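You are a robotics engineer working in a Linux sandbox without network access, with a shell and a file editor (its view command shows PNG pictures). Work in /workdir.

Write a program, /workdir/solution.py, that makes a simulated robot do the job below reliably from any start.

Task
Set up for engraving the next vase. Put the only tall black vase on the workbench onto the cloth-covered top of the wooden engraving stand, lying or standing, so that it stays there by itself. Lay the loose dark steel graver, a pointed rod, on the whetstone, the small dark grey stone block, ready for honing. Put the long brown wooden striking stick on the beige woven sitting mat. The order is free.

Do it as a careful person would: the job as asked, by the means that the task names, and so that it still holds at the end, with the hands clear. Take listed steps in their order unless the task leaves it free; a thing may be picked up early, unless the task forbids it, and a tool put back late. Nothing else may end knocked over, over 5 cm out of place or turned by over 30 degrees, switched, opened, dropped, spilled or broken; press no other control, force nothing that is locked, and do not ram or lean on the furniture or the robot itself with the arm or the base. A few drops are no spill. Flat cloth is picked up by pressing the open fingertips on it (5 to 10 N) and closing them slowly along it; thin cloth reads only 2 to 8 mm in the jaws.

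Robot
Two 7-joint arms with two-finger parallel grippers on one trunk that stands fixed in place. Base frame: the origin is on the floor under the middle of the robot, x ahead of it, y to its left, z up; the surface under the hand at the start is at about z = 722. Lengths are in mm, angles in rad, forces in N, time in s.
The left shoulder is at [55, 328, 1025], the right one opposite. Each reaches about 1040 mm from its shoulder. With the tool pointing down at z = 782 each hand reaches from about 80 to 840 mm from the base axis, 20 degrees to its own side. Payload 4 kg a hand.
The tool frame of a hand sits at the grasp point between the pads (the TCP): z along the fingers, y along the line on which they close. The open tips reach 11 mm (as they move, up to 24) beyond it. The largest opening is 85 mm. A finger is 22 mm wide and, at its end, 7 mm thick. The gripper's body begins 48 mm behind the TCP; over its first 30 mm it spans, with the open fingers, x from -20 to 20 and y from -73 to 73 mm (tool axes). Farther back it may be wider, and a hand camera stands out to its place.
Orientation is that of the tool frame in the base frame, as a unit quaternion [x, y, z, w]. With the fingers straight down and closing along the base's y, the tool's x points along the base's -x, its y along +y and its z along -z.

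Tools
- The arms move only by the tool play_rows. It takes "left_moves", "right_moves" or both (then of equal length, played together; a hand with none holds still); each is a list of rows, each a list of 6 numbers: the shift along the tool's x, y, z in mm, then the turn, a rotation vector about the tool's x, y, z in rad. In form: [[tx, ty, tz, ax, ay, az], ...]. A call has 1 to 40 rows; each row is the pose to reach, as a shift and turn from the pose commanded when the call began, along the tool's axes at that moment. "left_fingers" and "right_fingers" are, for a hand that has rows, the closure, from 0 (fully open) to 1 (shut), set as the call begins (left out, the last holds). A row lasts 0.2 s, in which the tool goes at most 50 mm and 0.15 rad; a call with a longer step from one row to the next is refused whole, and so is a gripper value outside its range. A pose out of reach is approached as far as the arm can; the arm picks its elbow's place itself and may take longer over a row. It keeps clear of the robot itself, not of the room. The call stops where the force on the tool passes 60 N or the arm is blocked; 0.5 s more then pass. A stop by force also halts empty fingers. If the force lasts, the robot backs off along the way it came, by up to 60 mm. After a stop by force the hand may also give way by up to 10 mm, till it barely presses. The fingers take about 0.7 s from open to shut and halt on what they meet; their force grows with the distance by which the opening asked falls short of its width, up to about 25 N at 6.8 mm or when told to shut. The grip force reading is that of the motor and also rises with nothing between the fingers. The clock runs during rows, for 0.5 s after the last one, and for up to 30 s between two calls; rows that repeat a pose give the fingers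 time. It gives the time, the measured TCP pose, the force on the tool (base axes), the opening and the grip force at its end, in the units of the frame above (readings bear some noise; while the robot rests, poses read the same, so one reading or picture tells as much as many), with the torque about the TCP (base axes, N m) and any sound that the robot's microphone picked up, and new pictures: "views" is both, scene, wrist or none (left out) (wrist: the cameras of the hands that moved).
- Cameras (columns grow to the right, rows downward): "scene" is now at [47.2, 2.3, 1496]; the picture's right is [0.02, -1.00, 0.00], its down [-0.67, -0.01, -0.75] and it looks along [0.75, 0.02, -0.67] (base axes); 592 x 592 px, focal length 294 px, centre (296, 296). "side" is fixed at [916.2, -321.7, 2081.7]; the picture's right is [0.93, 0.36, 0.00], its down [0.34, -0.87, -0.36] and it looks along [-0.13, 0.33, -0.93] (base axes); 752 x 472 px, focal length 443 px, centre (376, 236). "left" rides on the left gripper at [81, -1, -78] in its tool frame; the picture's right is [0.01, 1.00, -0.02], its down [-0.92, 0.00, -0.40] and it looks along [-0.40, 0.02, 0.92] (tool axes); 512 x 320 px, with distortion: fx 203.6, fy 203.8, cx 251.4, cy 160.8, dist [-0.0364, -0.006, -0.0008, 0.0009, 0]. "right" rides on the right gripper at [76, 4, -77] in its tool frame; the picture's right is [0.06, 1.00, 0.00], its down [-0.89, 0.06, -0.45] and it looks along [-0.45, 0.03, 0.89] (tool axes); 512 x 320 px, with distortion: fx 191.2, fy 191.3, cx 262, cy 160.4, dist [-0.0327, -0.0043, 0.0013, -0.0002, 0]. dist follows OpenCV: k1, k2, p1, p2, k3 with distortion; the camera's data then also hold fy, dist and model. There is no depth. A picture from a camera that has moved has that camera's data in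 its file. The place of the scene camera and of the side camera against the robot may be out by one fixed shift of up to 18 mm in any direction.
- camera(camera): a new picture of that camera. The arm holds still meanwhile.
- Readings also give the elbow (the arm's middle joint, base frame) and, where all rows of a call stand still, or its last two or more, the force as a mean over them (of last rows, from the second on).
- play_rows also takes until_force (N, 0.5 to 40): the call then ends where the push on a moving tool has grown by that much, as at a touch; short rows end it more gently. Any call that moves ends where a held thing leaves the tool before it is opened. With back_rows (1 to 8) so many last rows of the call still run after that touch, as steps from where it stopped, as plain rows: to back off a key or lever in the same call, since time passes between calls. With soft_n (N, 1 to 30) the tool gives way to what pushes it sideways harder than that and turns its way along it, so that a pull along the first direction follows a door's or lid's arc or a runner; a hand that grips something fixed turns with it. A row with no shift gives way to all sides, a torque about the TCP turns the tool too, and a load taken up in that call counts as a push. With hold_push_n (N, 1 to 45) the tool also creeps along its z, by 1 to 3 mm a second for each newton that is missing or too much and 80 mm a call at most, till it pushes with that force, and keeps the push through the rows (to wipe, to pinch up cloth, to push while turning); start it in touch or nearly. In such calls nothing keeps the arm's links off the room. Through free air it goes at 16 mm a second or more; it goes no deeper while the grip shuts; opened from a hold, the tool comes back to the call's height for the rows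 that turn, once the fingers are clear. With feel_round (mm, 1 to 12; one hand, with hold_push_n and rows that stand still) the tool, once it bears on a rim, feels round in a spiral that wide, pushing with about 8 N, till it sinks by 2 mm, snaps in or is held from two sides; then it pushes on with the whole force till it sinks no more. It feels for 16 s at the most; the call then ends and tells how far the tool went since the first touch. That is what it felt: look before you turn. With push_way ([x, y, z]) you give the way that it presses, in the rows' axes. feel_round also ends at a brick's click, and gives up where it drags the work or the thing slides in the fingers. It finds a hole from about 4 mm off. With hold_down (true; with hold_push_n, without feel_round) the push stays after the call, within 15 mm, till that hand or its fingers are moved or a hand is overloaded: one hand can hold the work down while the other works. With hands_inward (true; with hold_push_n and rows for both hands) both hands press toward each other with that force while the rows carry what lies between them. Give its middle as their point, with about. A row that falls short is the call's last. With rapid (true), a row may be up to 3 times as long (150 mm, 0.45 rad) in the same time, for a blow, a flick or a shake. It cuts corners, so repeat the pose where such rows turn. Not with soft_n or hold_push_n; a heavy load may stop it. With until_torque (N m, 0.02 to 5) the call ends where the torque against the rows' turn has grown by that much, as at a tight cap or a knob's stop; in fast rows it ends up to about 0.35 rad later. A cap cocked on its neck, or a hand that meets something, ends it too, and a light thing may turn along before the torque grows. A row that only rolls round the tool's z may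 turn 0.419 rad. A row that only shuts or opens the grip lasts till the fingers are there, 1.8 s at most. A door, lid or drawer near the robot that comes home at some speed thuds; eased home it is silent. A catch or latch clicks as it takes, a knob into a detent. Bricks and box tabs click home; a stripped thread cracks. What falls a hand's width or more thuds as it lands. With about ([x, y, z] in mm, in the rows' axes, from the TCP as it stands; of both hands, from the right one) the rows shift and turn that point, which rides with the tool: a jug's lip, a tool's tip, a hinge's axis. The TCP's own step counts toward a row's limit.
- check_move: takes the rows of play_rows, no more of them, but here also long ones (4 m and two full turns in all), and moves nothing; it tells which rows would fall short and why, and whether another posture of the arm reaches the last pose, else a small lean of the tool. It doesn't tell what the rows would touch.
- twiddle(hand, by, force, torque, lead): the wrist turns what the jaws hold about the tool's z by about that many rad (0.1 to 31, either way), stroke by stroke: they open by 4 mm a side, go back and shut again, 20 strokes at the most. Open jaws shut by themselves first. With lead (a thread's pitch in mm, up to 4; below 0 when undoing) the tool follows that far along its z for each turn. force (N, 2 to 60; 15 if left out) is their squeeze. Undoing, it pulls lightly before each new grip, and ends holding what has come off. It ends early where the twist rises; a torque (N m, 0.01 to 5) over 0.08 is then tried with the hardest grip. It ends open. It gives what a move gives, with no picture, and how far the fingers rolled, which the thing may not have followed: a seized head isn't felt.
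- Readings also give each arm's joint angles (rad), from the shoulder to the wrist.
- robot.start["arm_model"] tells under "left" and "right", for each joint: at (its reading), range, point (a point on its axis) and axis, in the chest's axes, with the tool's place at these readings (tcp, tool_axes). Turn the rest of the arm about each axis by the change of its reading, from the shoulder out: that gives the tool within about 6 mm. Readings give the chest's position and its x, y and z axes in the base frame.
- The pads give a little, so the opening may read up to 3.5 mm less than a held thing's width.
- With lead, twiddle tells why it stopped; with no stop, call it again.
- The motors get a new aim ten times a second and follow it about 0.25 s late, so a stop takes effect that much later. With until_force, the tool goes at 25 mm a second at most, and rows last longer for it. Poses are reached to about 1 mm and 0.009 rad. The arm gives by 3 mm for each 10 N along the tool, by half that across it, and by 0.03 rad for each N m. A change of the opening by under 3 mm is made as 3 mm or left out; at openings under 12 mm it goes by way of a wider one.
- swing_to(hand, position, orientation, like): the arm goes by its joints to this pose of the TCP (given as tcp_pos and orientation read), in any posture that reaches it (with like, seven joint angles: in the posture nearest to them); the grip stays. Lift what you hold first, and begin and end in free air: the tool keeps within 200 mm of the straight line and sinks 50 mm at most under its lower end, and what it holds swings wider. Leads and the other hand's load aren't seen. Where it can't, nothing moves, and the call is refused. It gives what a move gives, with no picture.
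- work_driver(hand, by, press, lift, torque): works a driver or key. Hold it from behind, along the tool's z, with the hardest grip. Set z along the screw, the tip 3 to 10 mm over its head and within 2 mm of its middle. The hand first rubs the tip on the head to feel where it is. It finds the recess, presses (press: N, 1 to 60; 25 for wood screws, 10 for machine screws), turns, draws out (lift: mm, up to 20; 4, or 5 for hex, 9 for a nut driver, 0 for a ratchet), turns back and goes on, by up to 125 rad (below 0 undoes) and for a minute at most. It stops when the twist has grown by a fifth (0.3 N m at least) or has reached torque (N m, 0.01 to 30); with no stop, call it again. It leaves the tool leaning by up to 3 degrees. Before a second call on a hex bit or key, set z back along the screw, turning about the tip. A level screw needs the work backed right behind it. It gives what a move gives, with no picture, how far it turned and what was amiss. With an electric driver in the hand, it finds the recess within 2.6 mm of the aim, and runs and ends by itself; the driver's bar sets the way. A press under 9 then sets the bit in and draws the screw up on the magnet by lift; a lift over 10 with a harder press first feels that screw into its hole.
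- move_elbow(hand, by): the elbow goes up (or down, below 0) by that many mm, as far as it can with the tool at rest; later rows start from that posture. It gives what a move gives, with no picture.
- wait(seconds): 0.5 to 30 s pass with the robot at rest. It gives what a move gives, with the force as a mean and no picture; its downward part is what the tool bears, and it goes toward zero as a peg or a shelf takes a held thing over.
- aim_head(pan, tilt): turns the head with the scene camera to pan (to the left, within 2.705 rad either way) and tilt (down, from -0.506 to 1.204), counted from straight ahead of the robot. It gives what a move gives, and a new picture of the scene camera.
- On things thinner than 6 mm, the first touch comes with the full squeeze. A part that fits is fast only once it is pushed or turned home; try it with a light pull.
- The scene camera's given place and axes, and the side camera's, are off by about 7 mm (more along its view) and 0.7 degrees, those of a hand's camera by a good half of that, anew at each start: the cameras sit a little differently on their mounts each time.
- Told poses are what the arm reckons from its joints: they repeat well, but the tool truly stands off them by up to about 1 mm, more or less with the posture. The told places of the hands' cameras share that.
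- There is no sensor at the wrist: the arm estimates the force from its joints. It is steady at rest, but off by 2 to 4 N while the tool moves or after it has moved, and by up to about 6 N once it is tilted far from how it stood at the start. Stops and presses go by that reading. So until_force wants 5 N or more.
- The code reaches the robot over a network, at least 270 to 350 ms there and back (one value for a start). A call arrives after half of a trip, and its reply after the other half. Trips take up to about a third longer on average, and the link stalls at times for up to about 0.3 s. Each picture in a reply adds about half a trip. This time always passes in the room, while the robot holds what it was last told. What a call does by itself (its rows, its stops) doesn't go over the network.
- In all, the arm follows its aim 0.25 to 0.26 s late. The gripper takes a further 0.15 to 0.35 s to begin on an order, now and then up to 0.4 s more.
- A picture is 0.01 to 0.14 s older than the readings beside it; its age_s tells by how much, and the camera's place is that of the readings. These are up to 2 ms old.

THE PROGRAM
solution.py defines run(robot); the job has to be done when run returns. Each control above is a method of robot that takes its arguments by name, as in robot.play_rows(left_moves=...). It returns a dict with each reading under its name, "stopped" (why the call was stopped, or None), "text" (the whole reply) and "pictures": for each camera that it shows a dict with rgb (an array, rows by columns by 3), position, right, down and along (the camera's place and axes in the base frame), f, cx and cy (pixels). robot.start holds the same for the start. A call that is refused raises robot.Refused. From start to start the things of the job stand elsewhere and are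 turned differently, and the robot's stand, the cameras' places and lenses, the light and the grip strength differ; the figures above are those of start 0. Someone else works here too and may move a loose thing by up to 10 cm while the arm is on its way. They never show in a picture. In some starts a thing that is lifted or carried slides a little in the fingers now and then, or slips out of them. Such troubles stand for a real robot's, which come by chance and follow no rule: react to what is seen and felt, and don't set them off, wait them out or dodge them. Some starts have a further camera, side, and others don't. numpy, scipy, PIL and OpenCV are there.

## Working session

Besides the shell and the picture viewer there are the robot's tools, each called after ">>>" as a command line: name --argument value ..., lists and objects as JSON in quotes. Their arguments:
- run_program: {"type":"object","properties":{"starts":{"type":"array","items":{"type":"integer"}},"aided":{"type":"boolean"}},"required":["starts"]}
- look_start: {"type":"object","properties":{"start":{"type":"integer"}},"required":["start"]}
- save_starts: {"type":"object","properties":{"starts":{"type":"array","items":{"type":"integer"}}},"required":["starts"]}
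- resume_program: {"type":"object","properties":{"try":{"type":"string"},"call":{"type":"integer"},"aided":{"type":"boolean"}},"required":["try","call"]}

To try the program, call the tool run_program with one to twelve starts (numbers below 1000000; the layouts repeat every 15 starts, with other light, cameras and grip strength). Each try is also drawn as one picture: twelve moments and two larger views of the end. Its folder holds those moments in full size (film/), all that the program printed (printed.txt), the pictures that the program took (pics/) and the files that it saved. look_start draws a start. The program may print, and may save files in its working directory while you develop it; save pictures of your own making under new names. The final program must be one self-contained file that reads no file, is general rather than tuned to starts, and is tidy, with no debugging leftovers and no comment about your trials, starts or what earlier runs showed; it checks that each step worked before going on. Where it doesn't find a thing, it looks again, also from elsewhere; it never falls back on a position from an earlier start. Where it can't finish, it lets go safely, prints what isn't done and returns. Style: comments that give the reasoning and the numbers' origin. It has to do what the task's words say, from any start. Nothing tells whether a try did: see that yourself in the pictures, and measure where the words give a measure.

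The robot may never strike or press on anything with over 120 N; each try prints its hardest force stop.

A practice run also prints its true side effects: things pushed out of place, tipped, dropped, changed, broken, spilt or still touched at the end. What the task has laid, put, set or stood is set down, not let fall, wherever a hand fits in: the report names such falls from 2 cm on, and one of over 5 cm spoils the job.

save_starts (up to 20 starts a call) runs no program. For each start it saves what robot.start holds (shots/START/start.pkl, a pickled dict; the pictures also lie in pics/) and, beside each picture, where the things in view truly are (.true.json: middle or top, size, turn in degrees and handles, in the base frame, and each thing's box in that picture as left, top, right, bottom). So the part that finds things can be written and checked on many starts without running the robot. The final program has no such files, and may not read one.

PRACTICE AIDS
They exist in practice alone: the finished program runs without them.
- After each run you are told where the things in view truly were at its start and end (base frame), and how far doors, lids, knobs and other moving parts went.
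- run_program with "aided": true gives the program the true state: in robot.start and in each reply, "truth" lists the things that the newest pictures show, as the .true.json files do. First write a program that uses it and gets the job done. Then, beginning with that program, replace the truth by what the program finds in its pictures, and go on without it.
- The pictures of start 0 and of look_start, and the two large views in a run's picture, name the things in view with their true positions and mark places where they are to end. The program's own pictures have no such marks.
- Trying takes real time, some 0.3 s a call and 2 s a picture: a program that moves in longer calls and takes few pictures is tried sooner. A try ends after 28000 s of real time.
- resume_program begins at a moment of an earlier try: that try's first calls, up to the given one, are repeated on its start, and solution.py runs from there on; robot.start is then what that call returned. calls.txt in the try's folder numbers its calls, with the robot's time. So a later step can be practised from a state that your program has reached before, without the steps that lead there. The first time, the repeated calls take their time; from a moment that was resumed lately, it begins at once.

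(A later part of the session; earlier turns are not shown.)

```bash
cd /workdir && cat dev/a_motion.py
```

```text
"""Set up the engraver's bench: vase on the stand, stick on the mat, graver on the whetstone.

Lengths are in mm, angles in rad and forces in N, all in the robot's base frame.

The head camera finds the things, a hand camera measures each again just before it is
touched, and heights are found by touch. Every motion is first played through on a model of
the arm, for reach, clearance and the load on the shoulder. Each of the three jobs is a loop
of looking and acting that ends only when a picture shows the thing in its place.
"""
import copy
import itertools
from collections import namedtuple

import cv2
import numpy as np
from scipy.spatial import cKDTree
from scipy.spatial.transform import Rotation

UP = np.array([0.0, 0.0, 1.0])

# From the robot's description.
NOMINAL_BENCH = 722.0   # good to about 1 cm; serves only until the bench has been touched
FULL_OPENING = 85.0
TIP = 24.0              # how far the nearly shut fingertips reach beyond the TCP
FINGER = 11.0           # half a finger's width


class Trouble(Exception):
    """A step did not go as planned; the job looks again and plans anew."""


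# ---------------------------------------------------------------- geometry

def unit(v):
    return np.asarray(v, float) / np.linalg.norm(v)


def way(angle):
    """The level direction with this bearing."""
    return np.array([np.cos(angle), np.sin(angle), 0.0])


def bearing(v):
    return float(np.arctan2(v[1], v[0]))


def level_distance(a, b):
    return float(np.hypot(a[0] - b[0], a[1] - b[1]))


def wrap(angle, period=2 * np.pi):
    return (angle + period / 2) % period - period / 2


def turn(rotation_vector):
    return Rotation.from_rotvec(rotation_vector).as_matrix()


def turn_of(matrix):
    return Rotation.from_matrix(matrix).as_rotvec()


def pointing(heading, pitch):
    """Tool axes for fingers that point `pitch` below level, jaws level and camera on top."""
    z = way(heading) * np.cos(pitch) - UP * np.sin(pitch)
    x = way(heading) * np.sin(pitch) + UP * np.cos(pitch)
    return np.column_stack([x, np.cross(z, x), z])


def chain(a, b, spacing=12.0):
    """Points along the line from a to b."""
    return np.linspace(a, b, int(np.linalg.norm(np.subtract(b, a)) / spacing) + 2)


class Pose(namedtuple("Pose", "p R")):
    """A place and the three axes (columns of R)."""

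    def shifted(self, by):
        return Pose(self.p + by, self.R)

    def raised(self, by):
        return self.shifted(UP * by)

    def backed(self, by):
        return self.shifted(-self.R[:, 2] * by)

    def gap(self, other):
        """Distance and angle to another pose."""
        return np.linalg.norm(other.p - self.p), np.linalg.norm(turn_of(self.R.T @ other.R))

    def towards(self, other, part):
        return Pose(self.p + (other.p - self.p) * part,
                    self.R @ turn(turn_of(self.R.T @ other.R) * part))

    def carried(self, source, target):
        """Where this grip ends when the thing in it goes from `source` to `target`."""
        spin = turn(UP * (target.yaw - source.yaw))
        return Pose(target.p + spin @ (self.p - source.p), spin @ self.R)


class Thing(namedtuple("Thing", "p yaw scale shape score", defaults=(0.0, 1.0, None, 0.0))):
    """A thing as seen: the middle of its underside, its bearing, its size against its shape's."""

    def section(self, x):
        """A long thing's half width and height at x."""
        return [np.interp(x, self.shape[:, 0], self.shape[:, i]) for i in (1, 2)]

    def ends(self):
        return self.place(self.shape[[0, -1]] * [1, 0, 0])

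    def place(self, own_points):
        return self.p + self.scale * np.asarray(own_points, float) @ turn(UP * self.yaw).T

    def own(self, points):
        return (points - self.p) @ turn(UP * self.yaw) / self.scale


# ---------------------------------------------------------------- the things' shapes
# Dimensions of the things themselves, in their own axes (x along, y across, z up).

# The vase as (height, radius): foot, tapering body, shoulder, neck, ring, neck, crown.
VASE = np.array([(0, 45), (14, 43), (30, 27), (120, 36), (235, 47), (250, 45), (264, 33), (282, 22),
                 (314, 19), (323, 27), (332, 20), (360, 22), (378, 26), (388, 33), (402, 48)], float)
RING = np.array([(318, 25), (331, 21)], float)   # the edges of the copper ring, as they show from above
NECK = 350.0            # between ring and crown: the crown's flare hangs in the jaws if they slip
NECK_WIDTHS = (34, 58)  # jaw readings on the 40 mm neck, up to where its flare begins to bear

# The stand's x runs uphill along the groove in its top, from the middle of the part of the top
# that lies behind the cord.
TOP_HEIGHT, TOP_SLOPE = 340.0, 0.096
CLOTH = np.array([(143, -86), (142, 130), (-20, 102), (-160, 79), (-280, 54), (-268, -90),
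                  (-235, -108), (-160, -96), (0, -94), (90, -100)], float)

MAT = np.array([(128, -255), (132, 257), (-122, 278), (-133, -277)], float)
MAT_THICKNESS = 3.0

# Long things as (x, half width, height), thick end first.
STICK = np.array([(-136, 22, 32), (-20, 21.5, 32), (35, 15, 32), (136, 13.5, 32)], float)
STICK_ON_EDGE = np.array([(-136, 16, 47), (-20, 16, 43), (35, 16, 35), (136, 16, 30)], float)
GRAVER = np.array([(-62, 5.5, 11), (20, 5, 10), (50, 2.5, 8), (62, 0.5, 6)], float)   # the point is bright
STONE = np.array([(-48, 24, 18), (48, 24, 18)], float)
# Centres of mass of these outlines.
STICK_BALANCE, GRAVER_BALANCE = -14.0, -11.0
# Jaw readings that can be a grip across them.
STICK_WIDTHS, GRAVER_WIDTHS = (20, 54), (4, 16)


def top_point(stand, x, y=0.0):
    return stand.place([x, y, TOP_HEIGHT + TOP_SLOPE * x])


def balls(points, radius):
    """Rows of (x, y, z, radius): the form in which all bodies are checked for clearance."""
    points = np.atleast_2d(points)
    return np.column_stack([points, np.broadcast_to(radius, len(points))])


def stand_balls(stand):
    parts = [chain((-265, y * 0.75 - 25, 298), (120, y, 335)) for y in range(-88, 115, 22)]
    for side in (-1, 1):
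        parts.append(chain((-180, side * 118, 0), (-180, side * 60, 280)))
        parts.append(chain((110, side * 120, 0), (105, side * 75, 310)))
    parts += [chain((x, -95, 85), (x, 95, 85)) for x in (-180, 110)]             # cross braces
    parts += [chain((-175, 60, 285), (-175, 235, 285)), chain((40, 60, 305), (40, 210, 305))]  # pegs
    parts.append(chain((-118, -88, 300), (-90, -60, 70)))                        # hanging cord
    return balls(stand.place(np.vstack(parts)), 21.0)


def vase_balls(foot, axis=UP):
    heights = np.arange(30.0, 390.0, 25.0)
    radii = np.max([np.interp(heights + d, *VASE.T) for d in (-25, 0, 25)], axis=0)
    return balls(foot + heights[:, None] * axis, radii)


def rod_balls(thing):
    end = thing.shape[-1, 0] - thing.shape[0, 1] / 2
    xs = np.linspace(-end, end, 11)
    half, height = thing.section(xs)
    return balls(thing.place(np.column_stack([xs, 0 * xs, height / 2])), np.maximum(half, height / 2) * thing.scale)


def hand_balls(opening):
    """The hand in tool axes; the first four balls are the fingers."""
    half = opening / 2
    pairs = [(0, half + 3, 8, 12), (0, half + 9, -18, 15), (0, half / 2 + 32, -52, 21),
             (0, 20, -68, 21), (60, 27, -155, 32)]
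    middle = [(0, 0, -108, 39), (0, 0, -145, 41), (0, 0, -195, 46), (0, 0, -250, 46), (82, 0, -85, 30)]
    return np.array([(x, s * y, z, r) for x, y, z, r in pairs for s in (-1, 1)] + middle, float)


def hand_cover(opening):
    """The fingers, their links and the palm without gaps, as the hand's own camera sees them."""
    joints = hand_balls(opening)
    return np.vstack([np.linspace(joints[a], joints[b], 5) for a, b in [*zip(range(6), range(2, 8)), (6, 7)]])


def to_base(pose, body):
    return balls(pose.p + body[:, :3] @ pose.R.T, body[:, 3])


def to_tool(pose, body):
    return balls((body[:, :3] - pose.p) @ pose.R, body[:, 3])


class Room:
    """The bench's height, the things as last seen, and the bodies that an arm keeps clear of."""

    def __init__(self):
        self.bench = NOMINAL_BENCH
        self.things = {}
        self.bodies = {}

    def note(self, name, thing):
        self.things[name] = thing
        if name == "stand":
            self.put(name, stand_balls(thing))
        elif name == "vase":
            self.put(name, vase_balls(thing.p, self.lean(thing.p) @ UP))
        elif name in ("stick", "stone"):
            self.put(name, rod_balls(thing))
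        return thing

    def on_stand(self, foot):
        return foot[2] > self.bench + TOP_HEIGHT / 2

    def lean(self, foot):
        """The turn from upright of a vase that stands here: on the stand it leans with the top."""
        return turn(-TOP_SLOPE * way(self.things["stand"].yaw + np.pi / 2)) if self.on_stand(foot) else np.eye(3)

    def put(self, name, body):
        if body is None or not len(body):
            self.bodies.pop(name, None)
        else:
            self.bodies[name] = (cKDTree(body[:, :3]), body[:, 3])

    def clearance(self, body, ignore=()):
        least = np.inf
        for name, (tree, radii) in self.bodies.items():
            if name not in ignore:
                distance, nearest = tree.query(body[:, :3])
                least = min(least, (distance - radii[nearest] - body[:, 3]).min())
        return least


# ---------------------------------------------------------------- an arm

# One straight piece of a planned motion: where it ends, the jaws' opening, the body held (in
# tool axes) and its weight, the names of the things that the hand is meant to touch, and the
# clearance that it needs even in a plan that is tight elsewhere.
Leg = namedtuple("Leg", "pose opening held weight ignore margin", defaults=(FULL_OPENING, None, 0.0, (), 0.0))


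class Arm:
    """One arm: its kinematic model, planning on that model, and the calls that move it."""

    # Link masses (kg) of a 7-joint arm of this size, with gripper, and where they sit along
    # the upper arm (0 to 1), the forearm (1 to 2) and the hand (2 to 3).
    MASSES = np.array([1.16, 1.16, 0.93, 0.68, 0.68, 0.5, 1.0])
    MASS_PLACES = np.array([0.24, 0.78, 1.24, 1.87, 2.15, 2.44, 2.70])
    # The shoulder of such an arm cannot rise against more than 33 N m. The stretched arm alone
    # takes 31 of these, so it is this that limits the reach with something in the hand.
    SHOULDER_LIMIT = 32.5

    def __init__(self, robot, side, room):
        self.robot, self.side, self.room = robot, side, room
        self.reading = robot.start
        self.shut = False
        model = robot.start["arm_model"][side]
        chest = Pose(np.array(robot.start["chest position"]), np.array(robot.start["chest axes"]).T)
        self.model_at = np.array(model["at"])
        self.limits = np.array(model["range"])
        self.points = chest.p + np.array(model["point"]) @ chest.R.T
        self.axes = np.array([unit(chest.R @ axis) for axis in model["axis"]])
        self.tool = Pose(chest.p + chest.R @ model["tcp"], chest.R @ np.array(model["tool_axes"]).T)
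        # With all joints at zero the arm points straight up and its axes run z, y, z, y, z, y, z.
        self.upright, joints, axes = self.forward(np.zeros(7))
        self.signs = np.sign(axes.sum(axis=1))
        self.shoulder = np.array([*joints[0, :2], joints[1, 2]])
        self.upper, self.fore, self.hand = np.diff([*joints[1::2, 2], self.upright.p[2]])
        self.outward = np.sign(self.shoulder[1])
        self.mark()

    # ---- readings

    @property
    def pose(self):
        return Pose(np.array(self.reading[self.side + "_tcp_pos"], float),
                    Rotation.from_quat(self.reading[self.side + "_orientation"]).as_matrix())

    @property
    def joints(self):
        return np.array(self.reading[self.side + "_joint angles"], float)

    @property
    def opening(self):
        return float(self.reading[self.side + "_gripper_width"])

    @property
    def holding(self):
        return self.shut and self.opening > 3

    @property
    def load(self):
        """The downward force on the tool."""
        return -float(self.reading[self.side + "_ft_force"][2])

    # ---- the model

    def forward(self, q):
        """The tool's pose, and each joint's place and axis."""
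        spins = turn(self.axes * (q - self.model_at)[:, None])
        R, shift = np.eye(3), np.zeros(3)
        joints, axes = np.empty((7, 3)), np.empty((7, 3))
        for i in range(7):
            joints[i], axes[i] = R @ self.points[i] + shift, R @ self.axes[i]
            R = R @ spins[i]
            shift = joints[i] - R @ self.points[i]
        return Pose(R @ self.tool.p + shift, R @ self.tool.R), joints, axes

    def spare_reach(self, pose):
        """How much farther the wrist could go before the elbow is straight."""
        return self.upper + self.fore - np.linalg.norm(pose.backed(self.hand).p - self.shoulder)

    def heading(self, point):
        return bearing(point - self.shoulder)

    def drawn_in(self, point, reach):
        """The level shift that brings a point to within this distance of the shoulder."""
        return -way(self.heading(point)) * max(0.0, level_distance(point, self.shoulder) - reach)

    def solve(self, q, pose):
        """The joints for a pose near that of q, by least joint motion as in play_rows; or None."""
        for _ in range(8):
            now, joints, axes = self.forward(q)
            # 300 mm a radian, the hand's length, puts turns on the scale of shifts.
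            error = np.r_[pose.p - now.p, 300 * turn_of(pose.R @ now.R.T)]
            if np.linalg.norm(error) < 0.7:
                return q
            jacobian = np.vstack([np.cross(axes, now.p - joints).T, 300 * axes.T])
            step = jacobian.T @ np.linalg.solve(jacobian @ jacobian.T + 10 * np.eye(6), error)
            q = np.clip(q + step * min(1.0, 0.3 / np.abs(step).max()), *self.limits.T)
        return None

    def slack(self, q):
        """The least distance of a joint from its stops; a straight elbow is not counted."""
        room = np.abs(self.limits - q[:, None])
        room[3, 0] = np.inf
        return room.min()

    def postures(self, pose, swivels=(0.0, 0.45, -0.45, 0.9, -0.9)):
        """Joint angles for a pose, with the elbow up and then swung outward or inward."""
        line = pose.backed(self.hand).p - self.shoulder
        span = np.linalg.norm(line)
        along = (span ** 2 + self.upper ** 2 - self.fore ** 2) / (2 * span)
        if abs(along) >= self.upper:
            return
        left = unit(np.cross(UP, line))
        for swivel in swivels:
            out = np.cross(line / span, left) * np.cos(swivel) + left * np.sin(swivel) * self.outward
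            elbow = line / span * along + out * np.sqrt(self.upper ** 2 - along ** 2)
            found = []
            for shoulder_flip, wrist_flip in itertools.product((1, -1), repeat=2):
                angles = [bearing(elbow * shoulder_flip), np.arccos(elbow[2] / self.upper) * shoulder_flip]
                fore = Rotation.from_euler("ZY", angles).inv().apply(unit(line - elbow))
                angles += [bearing(fore), np.arccos(np.clip(fore[2], -1, 1))]
                rest = turn(UP * angles[0]) @ Rotation.from_euler("YZY", angles[1:]).as_matrix()
                rest = rest.T @ pose.R @ self.upright.R.T
                angles += [bearing(rest[:, 2] * wrist_flip), np.arccos(np.clip(rest[2, 2], -1, 1)) * wrist_flip]
                angles.append(bearing(Rotation.from_euler("ZY", angles[4:]).inv().apply(rest[:, 0])))
                found.append(np.array(angles) * self.signs)
            # Of the four mirror solutions the two with the least twist leave most room to move.
            for q in sorted(found, key=lambda q: np.sum(q[::2] ** 2))[:2]:
                q = self.solve(q, pose) if self.slack(q) > 0.1 else None
                if q is not None and self.slack(q) > 0.1:
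                    yield q

    def body(self, q, opening):
        pose, joints, _ = self.forward(q)
        links = np.vstack([np.linspace(joints[1], joints[3], 7), np.linspace(joints[3], joints[5], 7)])
        return np.vstack([to_base(pose, hand_balls(opening)), balls(links, 54.0)])

    def clearance(self, q, leg):
        """The least distance of the arm, and of what it holds, from the room."""
        body = self.body(q, leg.opening)
        # Only the fingers may come down to the bench.
        if (body[4:, 2] - body[4:, 3]).min() < self.room.bench + 3:
            return -np.inf
        least = self.room.clearance(body, (*leg.ignore, self.side))
        if leg.held is not None:
            held = to_base(self.forward(q)[0], leg.held)
            least = min(least, self.room.clearance(held, (*leg.ignore, self.side)))
        return least

    def shoulder_torque(self, q, weight):
        pose, joints, axes = self.forward(q)
        levers = (np.vstack([joints[1::2], pose.p]) - joints[1]) @ np.cross(axes[1], UP) / 1000
        return abs(9.81 * self.MASSES @ np.interp(self.MASS_PLACES, range(4), levers) + weight * levers[3])

    # ---- planning

    def rehearse(self, q, legs, margin):
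        """Whether the legs can be played from the posture q, `margin` clear of the room."""
        start = self.forward(q)[0]
        for leg in legs:
            distance, angle = start.gap(leg.pose)
            steps = int(max(distance / 20, angle / 0.08)) + 1
            for i in range(1, steps + 1):
                q = self.solve(q, start.towards(leg.pose, i / steps))
                if (q is None or self.slack(q) < 0.06 or self.clearance(q, leg) < max(margin, leg.margin)
                        or self.shoulder_torque(q, leg.weight) > self.SHOULDER_LIMIT):
                    return False
            start = leg.pose
        return True

    def plan(self, legs, margin):
        """A posture at the first leg's pose from which all the legs can be played, or None."""
        for leg in legs:
            if self.spare_reach(leg.pose) < 1:
                return None
        for leg in legs:
            hand = hand_balls(leg.opening)
            hand = to_base(leg.pose, hand if leg.held is None else np.vstack([hand, leg.held]))
            if self.room.clearance(hand, (*leg.ignore, self.side)) < max(margin, leg.margin):
                return None
        return next((q for q in self.postures(legs[0].pose)
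                     if self.rehearse(q, legs, margin) and self.route(q)), None)

    def route(self, goal):
        """Postures to pass on a way by the joints to `goal` that is clear of the room; or None."""
        start, leg = self.joints, Leg(None, self.opening)
        lowest = min(self.room.bench + 90, *(self.forward(q)[0].p[2] - 10 for q in (start, goal)))
        margin = min(35.0, *(self.clearance(q, leg) - 3 for q in (start, goal)))

        def clear(a, b):
            return all(self.clearance(q, leg) >= margin and self.forward(q)[0].p[2] >= lowest
                       for q in np.linspace(a, b, int(np.abs(b - a).max() / 0.04) + 2))

        if clear(start, goal):
            return [goal]
        # Postures scattered along the direct way, mostly with the shoulder raised; the nearest first.
        chance = np.random.default_rng(0)
        detours = (chance.normal(0, 0.5, (300, 7)) - [0, 0.3, 0, 0, 0, 0, 0]) * [1, 1, 0.6, 1, 0.4, 1, 0.2]
        vias = start + (goal - start) * chance.random((300, 1)) + sorted(detours, key=np.linalg.norm)
        outs, ins = [], []
        for via in np.clip(vias, self.limits[:, 0] + 0.2, self.limits[:, 1] - 0.2):
            if self.clearance(via, leg) < 35:
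                continue
            is_out, is_in = clear(start, via), clear(via, goal)
            if is_out and is_in:
                return [via, goal]
            outs, ins = outs + [via] * is_out, ins + [via] * is_in
        return next(([a, b, goal] for a in outs[:12] for b in ins[:12] if clear(a, b)), None)

    # ---- moving

    def call(self, control, **arguments):
        """Runs a control and tells why it stopped, if it did."""
        try:
            self.reading = getattr(self.robot, control)(**arguments)
        except self.robot.Refused as refusal:
            raise Trouble(f"{control} was refused: {refusal}") from None
        return self.reading["stopped"]

    def play(self, rows, **options):
        return self.call("play_rows", **{self.side + "_moves": np.asarray(rows, float).tolist()}, **options)

    def rest(self, seconds):
        self.call("wait", seconds=seconds)

    def fingers(self, opening):
        self.shut = opening == 0
        self.play([np.zeros(6)], **{self.side + "_fingers": float(np.clip(1 - opening / FULL_OPENING, 0, 1))})

    def spread(self, opening):
        if abs(self.opening - opening) > 3:
            self.fingers(opening)

    def rows(self, pose, speed, eased=True):
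        """Rows along the straight line to a pose, at this mean speed in mm/s if the joints allow."""
        now, q = self.pose, self.joints
        whole = np.r_[now.R.T @ (pose.p - now.p), turn_of(now.R.T @ pose.R)]
        # A row's limits make a radian worth 333 mm.
        length = max(np.linalg.norm(whole[:3]), 333 * np.linalg.norm(whole[3:]), 0.1)
        parts = np.linspace(0, 1, int(length / 6) + 2)
        times = [0.0]
        for part in parts[1:]:
            after = self.solve(q, now.towards(pose, part))
            after = q if after is None else after
            # Near full stretch a small step takes a large turn of the shoulder, which then has
            # little torque to spare for it: the less it has, the slower it is asked to turn.
            spare = self.SHOULDER_LIMIT - self.shoulder_torque(after, max(self.load, 2))
            rate = np.clip(0.04 + 0.025 * spare, 0.04, 0.5)
            times.append(times[-1] + max(length * parts[1] / speed, np.abs(after - q).max() / 0.5,
                                         abs(after[1] - q[1]) / rate))
            q = after
        # A row lasts 0.2 s. Easing in and out raises the top speed by pi / 2, which at 150 mm/s
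        # is still within a row's 50 mm.
        clock = np.linspace(0, 1, int(np.clip(np.ceil(times[-1] / 0.2), 2, 40)) + 1)[1:]
        clock = (1 - np.cos(np.pi * clock)) / 2 if eased else clock
        return np.outer(np.interp(clock * times[-1], times, parts), whole)

    def confirm(self, pose, stopped):
        if not stopped and self.pose.gap(pose)[0] > 4:    # a loaded arm lags
            self.rest(1.0)
        if not stopped and self.pose.gap(pose)[0] > 4:    # after a press the rows begin off the hand's place
            stopped = self.play(self.rows(pose, 30))
        if stopped:
            raise Trouble(f"the {self.side} arm stopped: {stopped}")
        distance, angle = self.pose.gap(pose)
        if distance > 12 or angle > 0.08:
            raise Trouble(f"the {self.side} hand ended {distance:.0f} mm and {angle:.2f} rad off its aim")

    def move(self, pose, speed=150.0):
        self.confirm(pose, self.play(self.rows(pose, speed)))

    def feel(self, pose, force, speed=15.0):
        """Goes slowly toward a pose; tells whether something was touched on the way."""
        return self.play(self.rows(pose, speed, eased=False), until_force=force) is not None

    def swing(self, start, goal):
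        """Goes by the joints. swing_to refuses ways that bow too much, so it is given short pieces."""
        sweep, pose = np.abs(goal - start).max(), self.forward(goal)[0]
        if sweep < 0.9:
            try:
                self.reading = self.robot.swing_to(hand=self.side, position=pose.p.tolist(), like=goal.tolist(),
                                                   orientation=Rotation.from_matrix(pose.R).as_quat().tolist())
                return self.confirm(pose, self.reading["stopped"])
            except self.robot.Refused:
                if sweep < 0.15:   # so short a piece is as good as straight
                    return self.move(pose)
        self.swing(start, (start + goal) / 2)
        return self.swing((start + goal) / 2, goal)

    def travel(self, goal):
        if np.abs(goal - self.joints).max() < 0.1 and self.pose.gap(self.forward(goal)[0])[0] < 3:
            return
        route = self.route(goal)
        if route is None:
            raise Trouble(f"no clear way for the {self.side} arm")
        for q in route:
            self.swing(self.joints, q)

    def park(self):
        """Out to the side, pointing down: clear of the work, the other arm and the head's view."""
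        heading = 1.15 * self.outward
        pose = Pose(self.shoulder + way(heading) * 340 + UP * 130, pointing(heading, np.pi / 2))
        if self.pose.gap(pose)[0] > 15 or self.pose.gap(pose)[1] > 0.1:
            postures = list(self.postures(pose))
            self.travel(next((q for q in postures if self.route(q)), postures[0]))
        self.mark()

    def mark(self):
        """Enters the arm in the room. Only one works at a time, so a resting arm's entry holds."""
        self.room.put(self.side, self.body(self.joints, self.opening))
```

```bash
cd /workdir && sed -n 1,420p dev/c_job.py
```

```text
# ---------------------------------------------------------------- planning

# An arm, the posture to begin in, the legs from there, the thing as they leave it, and how they move it.
Plan = namedtuple("Plan", "arm posture legs outcome kind")

CARRY = 60.0            # carrying height: low, in case of a slip, yet over the 35 mm of small things
ARMS = ("right", "left")
VASE_WEIGHT = 11.5      # a hollow brass vase of this size, on the heavy side
STICK_WEIGHT = 2.3      # 330 cm3 of hardwood
# From how far the shoulder can lift these things; farther off they are first slid in to there.
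STICK_REACH, VASE_REACH = 895.0, 850.0


def first(candidates):
    return next((candidate for candidate in candidates if candidate), None)


def checked(arm, legs, margin, outcome=None, kind="carry"):
    posture = arm.plan(legs, margin)
    return None if posture is None else Plan(arm, posture, legs, outcome, kind)


def finger_depth(R, opening):
    """How far the fingers' lowest corner lies under the TCP."""
    return -TIP * R[2, 2] + FINGER * abs(R[2, 0]) + (opening / 2 + 7) * abs(R[2, 1])


def towed(stick, x, pull):
    """Where the stick ends when its point x slides by `pull`: it swings in behind like a trailer."""
    lever, yaw = x - STICK_BALANCE, stick.yaw
    for _ in range(10):   # 75 mm is its radius of gyration, about its length over the root of 12
        yaw += pull @ way(yaw + np.pi / 2) / 10 * lever / (lever ** 2 + 75 ** 2)
    return stick._replace(p=stick.place([x, 0, 0]) + pull - way(yaw) * x * stick.scale, yaw=yaw)


class Planner:
    """Chooses arms, grips and ways for the things as last seen. It moves nothing."""

    def __init__(self, room, arms):
        self.room, self.arms, self.things = room, arms, room.things

    def nearest_arms(self, point):
        return sorted(self.arms, key=lambda arm: level_distance(arm.shoulder, point))

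    def lookouts(self):
        """Poses from which the hands' cameras overlook the bench, 100 mm higher than the vase is tall."""
        for heading, arm in itertools.product((0, 0.6, -0.6), self.arms):
            place = arm.shoulder * [1, 1, 0] + way(heading) * 520 + UP * (self.room.bench + VASE[-1, 0] + 100)
            yield checked(arm, [Leg(Pose(place, pointing(heading, 0.7)))], 45)

    def close_views(self, point, nearest):
        """Poses from which a hand's camera looks down on a point, from this distance or more."""
        for distance, arm, pitch, skew in itertools.product(
                nearest + np.array([0, 90, 190]), self.nearest_arms(point), (0.75, 0.55, 1.0, 0.35, 1.3), (0, 0.3, -0.3)):
            # The camera sits 80 mm above and behind the TCP. A point 0.2 rad under the line
            # of the fingers shows in the free upper half of its picture.
            heading = arm.heading(point) + skew
            R, sight = pointing(heading, pitch), pointing(heading, pitch + 0.2)[:, 2]
            yield checked(arm, [Leg(Pose(point - sight * distance - R @ [80, 0, -78], R))], 45)

    def bench(self):
        """The way down to the near half of the mat, which the stand does not overhang."""
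        def plans():
            for x, y in itertools.product((-50, -80), (0, 80, -80)):
                spot = self.things["mat"].place([x, y, 0]) + UP * TIP
                for arm in self.nearest_arms(spot):
                    pose = Pose(spot, pointing(arm.heading(spot), np.pi / 2))
                    yield checked(arm, [Leg(pose.raised(100), 0), Leg(pose.raised(30), 0), Leg(pose, 0)], 25)
        return first(plans())

    # ---- the vase

    def vase_holds(self, arm, foot, sliding=False):
        """Legs that take the neck of a vase standing on `foot` from the side, and lift it."""
        lean = self.room.lean(foot)
        for skew in (0, 0.35, -0.35, 0.7, -0.7, 1.0, -1.0):
            # With the neck 5 mm beyond the TCP it is on the pads, and the crown clears the camera.
            grip = Pose(foot + lean @ UP * NECK * self.things["vase"].scale,
                        lean @ pointing(arm.heading(foot) + skew, 0)).backed(5)
            held = Leg(grip, 45, to_tool(grip, vase_balls(foot, lean @ UP)), VASE_WEIGHT,
                       ["vase", "stone", "stick", "stand"])
            slid = held._replace(pose=grip.shifted(arm.drawn_in(foot, VASE_REACH)), weight=0) if sliding else held
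            legs = [Leg(grip.backed(120), ignore=["vase"]), Leg(grip, ignore=["vase"]),
                    slid, held._replace(pose=slid.pose.raised(CARRY))]
            if arm.plan(legs, 15) is not None:
                yield legs

    def vase_carry(self, arm, foot, target, sliding=False):
        ends = list(itertools.islice(self.vase_holds(arm, target), 2))
        starts = itertools.islice(self.vase_holds(arm, foot, sliding), 2 if ends else 0)
        for (start, grip, slid, lift), (away, _, down, above) in itertools.product(starts, ends):
            high = lift._replace(pose=lift.pose.raised(above.pose.p[2] - lift.pose.p[2]), ignore=["vase"])
            plan = checked(arm, [start, grip, slid, lift, high, above._replace(ignore=["vase"]), down, away],
                           15, Thing(target))
            if plan:
                return plan
        return None

    def vase(self, vase):
        """Onto the stand; where no arm bears the vase at both ends, onto the mat for a new grip."""
        stand, mat, giver = self.things["stand"], self.things["mat"], self.nearest_arms(vase.p)[0]
        # The top has a shallow groove along its middle, in which the foot would rock. The flats
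        # on either side of it, behind the cord, carry it well.
        targets = [top_point(stand, x, y) for x, y in ((-65, 50), (-85, 48), (-65, -54))]
        stops = [mat.place([x, y, MAT_THICKNESS]) for x in (-50, 0, 50) for y in range(-180, 181, 60)]
        stops = [stop for stop in stops if level_distance(stop, vase.p) > 50]
        stops.sort(key=lambda stop: level_distance(stop, vase.p))

        def plans():
            for target in targets:
                yield from (self.vase_carry(arm, vase.p, target) for arm in self.nearest_arms(target))
            for target in targets:
                taker = self.nearest_arms(target)[0]
                if first(self.vase_holds(taker, target)) and first(self.vase_holds(giver, vase.p, sliding=True)):
                    yield from (self.vase_carry(giver, vase.p, stop, sliding=True) for stop in stops
                                if self.vase_carry(taker, stop, target))
        return first(plans())

    # ---- the stick

    def stick_grips(self, stick, offsets):
        """Grips across the stick, at these distances along it, the squarest and steepest first."""
        xs = np.linspace(*stick.shape[[0, -1], 0], 70)
        back = stick.place(np.column_stack([xs, 0 * xs, 1.1 * stick.section(xs)[1]]))
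        choices = itertools.product(enumerate(offsets), np.radians([90, 75, 60, 50, 42, 36, 31, 26, 21, 17]),
                                    (0, 0.12, -0.12), (0, 0.12, -0.12), (0, np.pi))
        for (_, offset), pitch, lean, skew, sense in sorted(
                choices, key=lambda c: 0.3 * c[0][0] - np.sin(c[1]) + 3 * abs(c[2]) + 4 * abs(c[3])):
            heading = stick.yaw + sense + skew
            R = turn(way(heading) * lean) @ pointing(heading, pitch)
            grip = Pose(stick.place([offset, 0, 0]) + UP * (finger_depth(R, 75) + 5), R)
            if all(arm.spare_reach(grip) < 4 for arm in self.arms):
                continue
            # A flat hand must not come down on the part of the stick that lies under its palm.
            x, y, z = ((back - grip.p) @ R).T
            if not ((z < -46) & (x > -21) | (z < -78) & (np.hypot(x, y) < 40)).any():
                yield grip

    @staticmethod
    def stick_legs(arm, stick, grip, lift, stops=()):
        """In to a grip and up; then by way of the stops, down at the last of them and away."""
        held = Leg(grip, 40, to_tool(grip, rod_balls(stick)), STICK_WEIGHT, ["stick"])
        # While it slides only its far end trails; the near one is tipped up by 20 mm, over mat and scraps.
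        slide = arm.drawn_in(grip.p, STICK_REACH)
        near, far = sorted(stick.ends(), key=lambda end: level_distance(end, arm.shoulder))
        tip = turn(unit(np.cross(near - far, UP)) * min(0.075, 0.002 * np.linalg.norm(slide)))
        tipped = Pose(far + tip @ (grip.p - far), tip @ grip.R).raised(2)
        legs = [Leg(grip.backed(55).raised(50), 75), Leg(grip, 75, ignore=["stick"])]
        legs += [held._replace(pose=tipped.shifted(slide * part), weight=0) for part in (0.25, 1)]
        poses = [grip.shifted(slide).raised(lift)] + [grip.carried(stick, stop).raised(lift) for stop in stops]
        legs += [held._replace(pose=pose) for pose in poses]
        if stops:
            end = poses[-1].raised(-lift)
            legs += [held._replace(pose=end), Leg(end.backed(50).raised(50), ignore=["stick"])]
        # Beyond the first stop there is no need to pass anything closely.
        return legs[:6] + [leg._replace(margin=28) for leg in legs[6:]]

    def stick_carry(self, stick, margin):
        """Takes the stick near its balance point and lays it along the mat."""
        mat = self.things["mat"]
        # First out from beside the stand, then across in front of it.
        out = mat.place([-5, min(mat.own(stick.p)[1], -200), 0])
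        takes = ((arm, grip) for grip in self.stick_grips(stick, STICK_BALANCE + np.array([0, -20, 20, -40, 40]))
                 for arm in self.nearest_arms(grip.p) if checked(arm, self.stick_legs(arm, stick, grip, CARRY), margin))
        for arm, grip in itertools.islice(takes, 5):
            # The mat is 260 mm deep: turned by up to 0.6 rad the stick still lies wholly on it.
            for skew, y, sense, part in itertools.product((0, 0.3, -0.3, 0.6, -0.6), (0, -60, 60), (1, -1), (0.5, 0, 1)):
                laid = stick._replace(p=mat.place([-20, y, MAT_THICKNESS]), yaw=mat.yaw + sense * np.pi / 2 + skew)
                spin = wrap(laid.yaw - stick.yaw)
                if abs(spin) < 2.2:
                    via = Thing(out, stick.yaw + part * spin)
                    plan = checked(arm, self.stick_legs(arm, stick, grip, CARRY, [via, laid]), margin, laid)
                    if plan:
                        return plan
        return None

    def stick_draw(self, stick, margin):
        """Takes a far stick by whatever part can be gripped and draws it nearer, end on."""
        offsets = sorted(range(-132, 133, 22), key=lambda x: abs(x - STICK_BALANCE))
        takes = ((arm, grip) for grip in self.stick_grips(stick, offsets)
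                 for arm in self.nearest_arms(grip.p) if checked(arm, self.stick_legs(arm, stick, grip, 18), margin))
        for arm, grip in itertools.islice(takes, 5):
            # At 880 mm from the shoulder the hand can come down on the stick at 60 degrees.
            for reach, aside, part in itertools.product((880, 920), (0, 0.05, -0.05, 0.1, -0.1), (1, 0.5, 0)):
                heading = arm.heading(stick.p) + aside
                drawn = stick._replace(p=arm.shoulder * [1, 1, 0] + way(heading) * reach + UP * stick.p[2],
                                       yaw=stick.yaw + part * wrap(heading - stick.yaw, np.pi))
                if level_distance(drawn.p, stick.p) > 30 and self.room.clearance(rod_balls(drawn), ("stick", *ARMS)) > 70:
                    plan = checked(arm, self.stick_legs(arm, stick, grip, 18, [drawn]), margin, drawn, "draw")
                    if plan:
                        return plan
        return None

    def stick_ease(self, stick):
        """The reach and room to spare for a good grip on the stick; 40 mm are plenty."""
        middle = stick.place([STICK_BALANCE, 0, STICK[0, 2]])
        grips = [Pose(middle, pointing(stick.yaw + sense, 0.75)) for sense in (0, np.pi)]
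        return max(min(40, max(arm.spare_reach(grip) for arm in self.arms),
                       self.room.clearance(to_base(grip, hand_balls(75)), ("stick", *ARMS))) for grip in grips)

    def stick_pulls(self, stick, lengths):
        """Pulls (arm, place along the stick, shift) that leave it easier to grip, the best first."""
        found, ease = [], self.stick_ease(stick)
        for arm, x, aside, length in itertools.product(
                self.arms, (-112, -80, -45, 20, 50, 80, 112), (0, 0.45, -0.45, 0.9, -0.9), lengths):
            pull = -way(arm.heading(stick.place([x, 0, 0])) + aside) * length
            after = towed(stick, x, pull)
            body = rod_balls(after)
            # Sliding, the stick would shove the mat and the scraps beside it: it stays behind them.
            if (self.things["mat"].own(body[:, :3])[:, 0].min() > MAT[0, 0] + 70
                    and self.room.clearance(body, ("stick", *ARMS)) > 15):
                gain = self.stick_ease(after) - ease - 0.05 * length - 10 * abs(aside)
                if gain > 3:
                    found.append((gain, arm, x, pull))
        return [pull[1:] for pull in sorted(found, key=lambda pull: -pull[0])]

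    def stick_rake(self, stick, across, margin):
        """Lays the shut fingertips on the stick, `across` half widths past its middle, and pulls."""
        hooked = across > 1
        far_side = -np.sign(stick.own(self.nearest_arms(stick.p)[0].shoulder)[1])
        for arm, x, pull in self.stick_pulls(stick, (50, 100, 150, 200) if hooked else (55,)):
            # A hook takes the edge that lies behind it; at too flat an angle it would slide along.
            sideways = unit(pull) @ way(stick.yaw + np.pi / 2)
            if hooked and abs(sideways) < 0.45:
                continue
            half, height = stick.section(x)
            spot = stick.place([x, (-np.sign(sideways) if hooked else far_side) * half * across, height])
            for skew, pitch in itertools.product((0, 0.3, -0.3, 0.6, -0.6), np.radians([55, 45, 36, 29, 23, 17])):
                R = pointing(arm.heading(spot) + skew, pitch)
                on = Pose(spot - R @ [-FINGER, 0, TIP], R)
                poses = on.raised(18), on.raised(-4), on.shifted(pull), on.shifted(pull).raised(70)
                legs = [Leg(on.backed(40).raised(50), 0)] + [Leg(pose, 0, ignore=["stick"]) for pose in poses]
                plan = checked(arm, legs, margin, towed(stick, x, pull), "rake")
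                if plan:
                    return plan
        return None

    def stick(self, stick):
        """The surest way there is to get the stick to the mat, or at least nearer."""
        def plans():
            for margin in (28, 10):
                yield self.stick_carry(stick, margin)
                yield self.stick_draw(stick, margin)
                yield self.stick_rake(stick, 1.6, margin)
            for across in (0.8, 0.4, 0.0, -0.3, -0.6):
                yield self.stick_rake(stick, across, 10)
        return first(plans())

    # ---- the graver

    def graver_layings(self, graver, grip):
        """Legs that lay the graver along the stone, its balance point on the stone's middle."""
        stone = self.things["stone"]
        for skew in (0, 0.25, -0.25):
            for yaw in sorted(stone.yaw + skew + np.array([0, np.pi]), key=lambda yaw: abs(wrap(yaw - graver.yaw))):
                middle = stone.place([0, 0, STONE[0, 2]]) - way(yaw) * GRAVER_BALANCE
                end = grip.carried(graver, Thing(middle, yaw))
                yield [Leg(end.raised(CARRY), 10), Leg(end, 10, ignore=["stone"]),
                       Leg(end.raised(80), 35, ignore=["stone"])]

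    def graver(self, graver):
        for pitch, arm, sense in itertools.product(
                np.radians([90, 78, 102, 65, 115]), self.nearest_arms(self.things["stone"].p), (0, np.pi)):
            ahead = arm.heading(graver.p)
            R = pointing(ahead + wrap(graver.yaw - ahead, np.pi) + sense, pitch)
            grip = Pose(graver.place([GRAVER_BALANCE, 0, 0]) + UP * (finger_depth(R, 0) + 1), R)
            legs = [Leg(grip.raised(70), 45), Leg(grip, 45, ignore=["stone"]),
                    Leg(grip.raised(CARRY + STONE[0, 2]), 10, ignore=["stone"])]
            plan = first(checked(arm, legs + laying, 10) for laying in self.graver_layings(graver, grip))
            if plan:
                return plan
        return None


# ---------------------------------------------------------------- the job

ROUNDS = 6              # of looking and acting, for each step and pass; two or three do when nothing goes wrong


class Job:
    def __init__(self, robot):
        self.robot, self.room = robot, Room()
        self.things = self.room.things
        self.arms = [Arm(robot, side, self.room) for side in ARMS]
        head = robot.start["pictures"]["scene"]["position"]
        self.room.put("head", np.vstack([balls(chain((0, 0, 900), (0, 0, head[2])), 45.0), balls(head, 70.0)]))
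        self.eyes = Eyes(robot, self.room, self.arms)
        self.planner = Planner(self.room, self.arms)
        self.stand_from_head = None   # the stand as the head saw it when it was measured
        self.way_out = None           # the arm that is among the things, and the leg that takes it out
        self.trail = []               # the poses that the thing in its jaws has come by

    # ---- looking

    def overviews(self):
        """Pictures of the bench, from ever more places."""
        self.park()
        yield self.eyes.far_view()
        if "side" in self.robot.start["pictures"]:
            yield self.eyes.far_view("side")
        pan, tilt = self.robot.start["head pan, tilt"]
        for aside in (-0.5, 0.5):
            self.robot.aim_head(pan=pan + aside, tilt=tilt)
            view = self.eyes.far_view()
            self.robot.aim_head(pan=pan, tilt=tilt)
            yield view
        for plan in filter(None, self.planner.lookouts()):
            self.begin(plan)
            yield self.eyes.hand_view(plan.arm)

    def survey(self, *names):
        """Finds these things, wherever they are now."""
        missing = list(names)
        for view in self.overviews():
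            while missing and (thing := self.eyes.find(missing[0], view)):
                self.room.note(missing.pop(0), thing)
            if not missing:
                return
        raise Trouble(f"no camera shows the {missing[0]}")

    def measure(self, name, views):
        """Measures a thing anew in the first of these close views that shows it, and returns that view."""
        for view in views:
            if thing := self.eyes.find(name, view, self.things[name], EXPECTED):
                self.room.note(name, thing)
                self.eyes.refuted[name].clear()
                return view
        self.eyes.refuted[name].append(self.things[name].p)
        raise Trouble(f"a close look does not show the {name}")

    def close_views(self, point, distance=330):
        """Two pictures of a point from a hand; from 330 mm they take in 150 mm all round it."""
        for plan in itertools.islice(filter(None, self.planner.close_views(point, distance)), 2):
            self.begin(plan)
            yield self.eyes.hand_view(plan.arm)

    def confirm(self, name, view, thing):
        here = self.eyes.confirm(name, view, thing)
        if here is None:
            raise Trouble(f"the {name} is no longer where it was")
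        return here

    # ---- moving among the things

    def park(self):
        for arm in sorted(self.arms, key=lambda arm: -arm.pose.p[0]):
            arm.park()

    def begin(self, plan):
        """Brings the plan's arm to its first pose, with the other one out of the way."""
        for arm in self.arms:
            if arm is not plan.arm:
                arm.park()
        plan.arm.travel(plan.posture)
        plan.arm.spread(plan.legs[0].opening)

    def approach(self, name, planner):
        """Goes to just before a thing and looks at it, till it is where the plan takes it to be."""
        plan = planner(self.things[name])
        for _ in range(5):
            if plan is None:
                raise Trouble(f"no arm can get at the {name}")
            self.begin(plan)
            expected = self.things[name]
            self.measure(name, [self.eyes.hand_view(plan.arm)])
            seen = self.things[name]
            # Turns count by how far they move a point 100 mm from the middle.
            surprise = level_distance(expected.p, seen.p) + 100 * abs(wrap(expected.yaw - seen.yaw, np.pi))
            anew = planner(seen)
            if surprise < 40 and anew and anew.arm is plan.arm and anew.arm.pose.gap(anew.legs[0].pose)[0] < 70:
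                self.begin(anew)
                return anew
            if surprise < 10:   # on the border between two ways, either will do
                self.room.note(name, expected)
                return plan
            plan = anew
        raise Trouble(f"the {name} is not seen in the same place twice")

    def go_in(self, plan, pose):
        self.way_out = (plan.arm, plan.legs[0])
        if plan.arm.feel(pose, 8, speed=25) and plan.arm.pose.gap(pose)[0] > 14:
            raise Trouble("the hand met something on its way in")

    def close_in(self, plan, name, pose):
        """Goes nearer to a thing, sees that it is still there, and tells how far off the plan it shows now."""
        self.go_in(plan, pose)
        return self.confirm(name, self.eyes.hand_view(plan.arm), self.things[name]).p - self.things[name].p

    def grip(self, arm, widths):
        arm.fingers(0)
        if not widths[0] <= arm.opening <= widths[1]:
            raise Trouble(f"the jaws closed to {arm.opening:.0f} mm")

    def carry(self, arm, poses, speed):
        for pose in poses:
            self.trail.append(arm.pose)
            arm.move(pose, speed)
            if not arm.holding:
                raise Trouble("the thing slipped out of the fingers")

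    def lower(self, arm, pose, force):
        """Lowers what is held, from just above its place, until it bears."""
        if not arm.feel(pose.raised(-12), force):
            raise Trouble("nothing was felt under the thing")

    def leave(self, arm, away):
        """Lets go and takes the hand out."""
        self.trail, self.way_out = [], None
        if arm.holding:   # a little at first, so that the thing settles while the pads still guard it
            arm.fingers(arm.opening + 7)
        arm.spread(away.opening)
        arm.move(away.pose, 50)

    def recover(self):
        """Puts what is still held back where it came from, and takes the hand out."""
        if self.way_out is None:
            return
        arm, away = self.way_out
```

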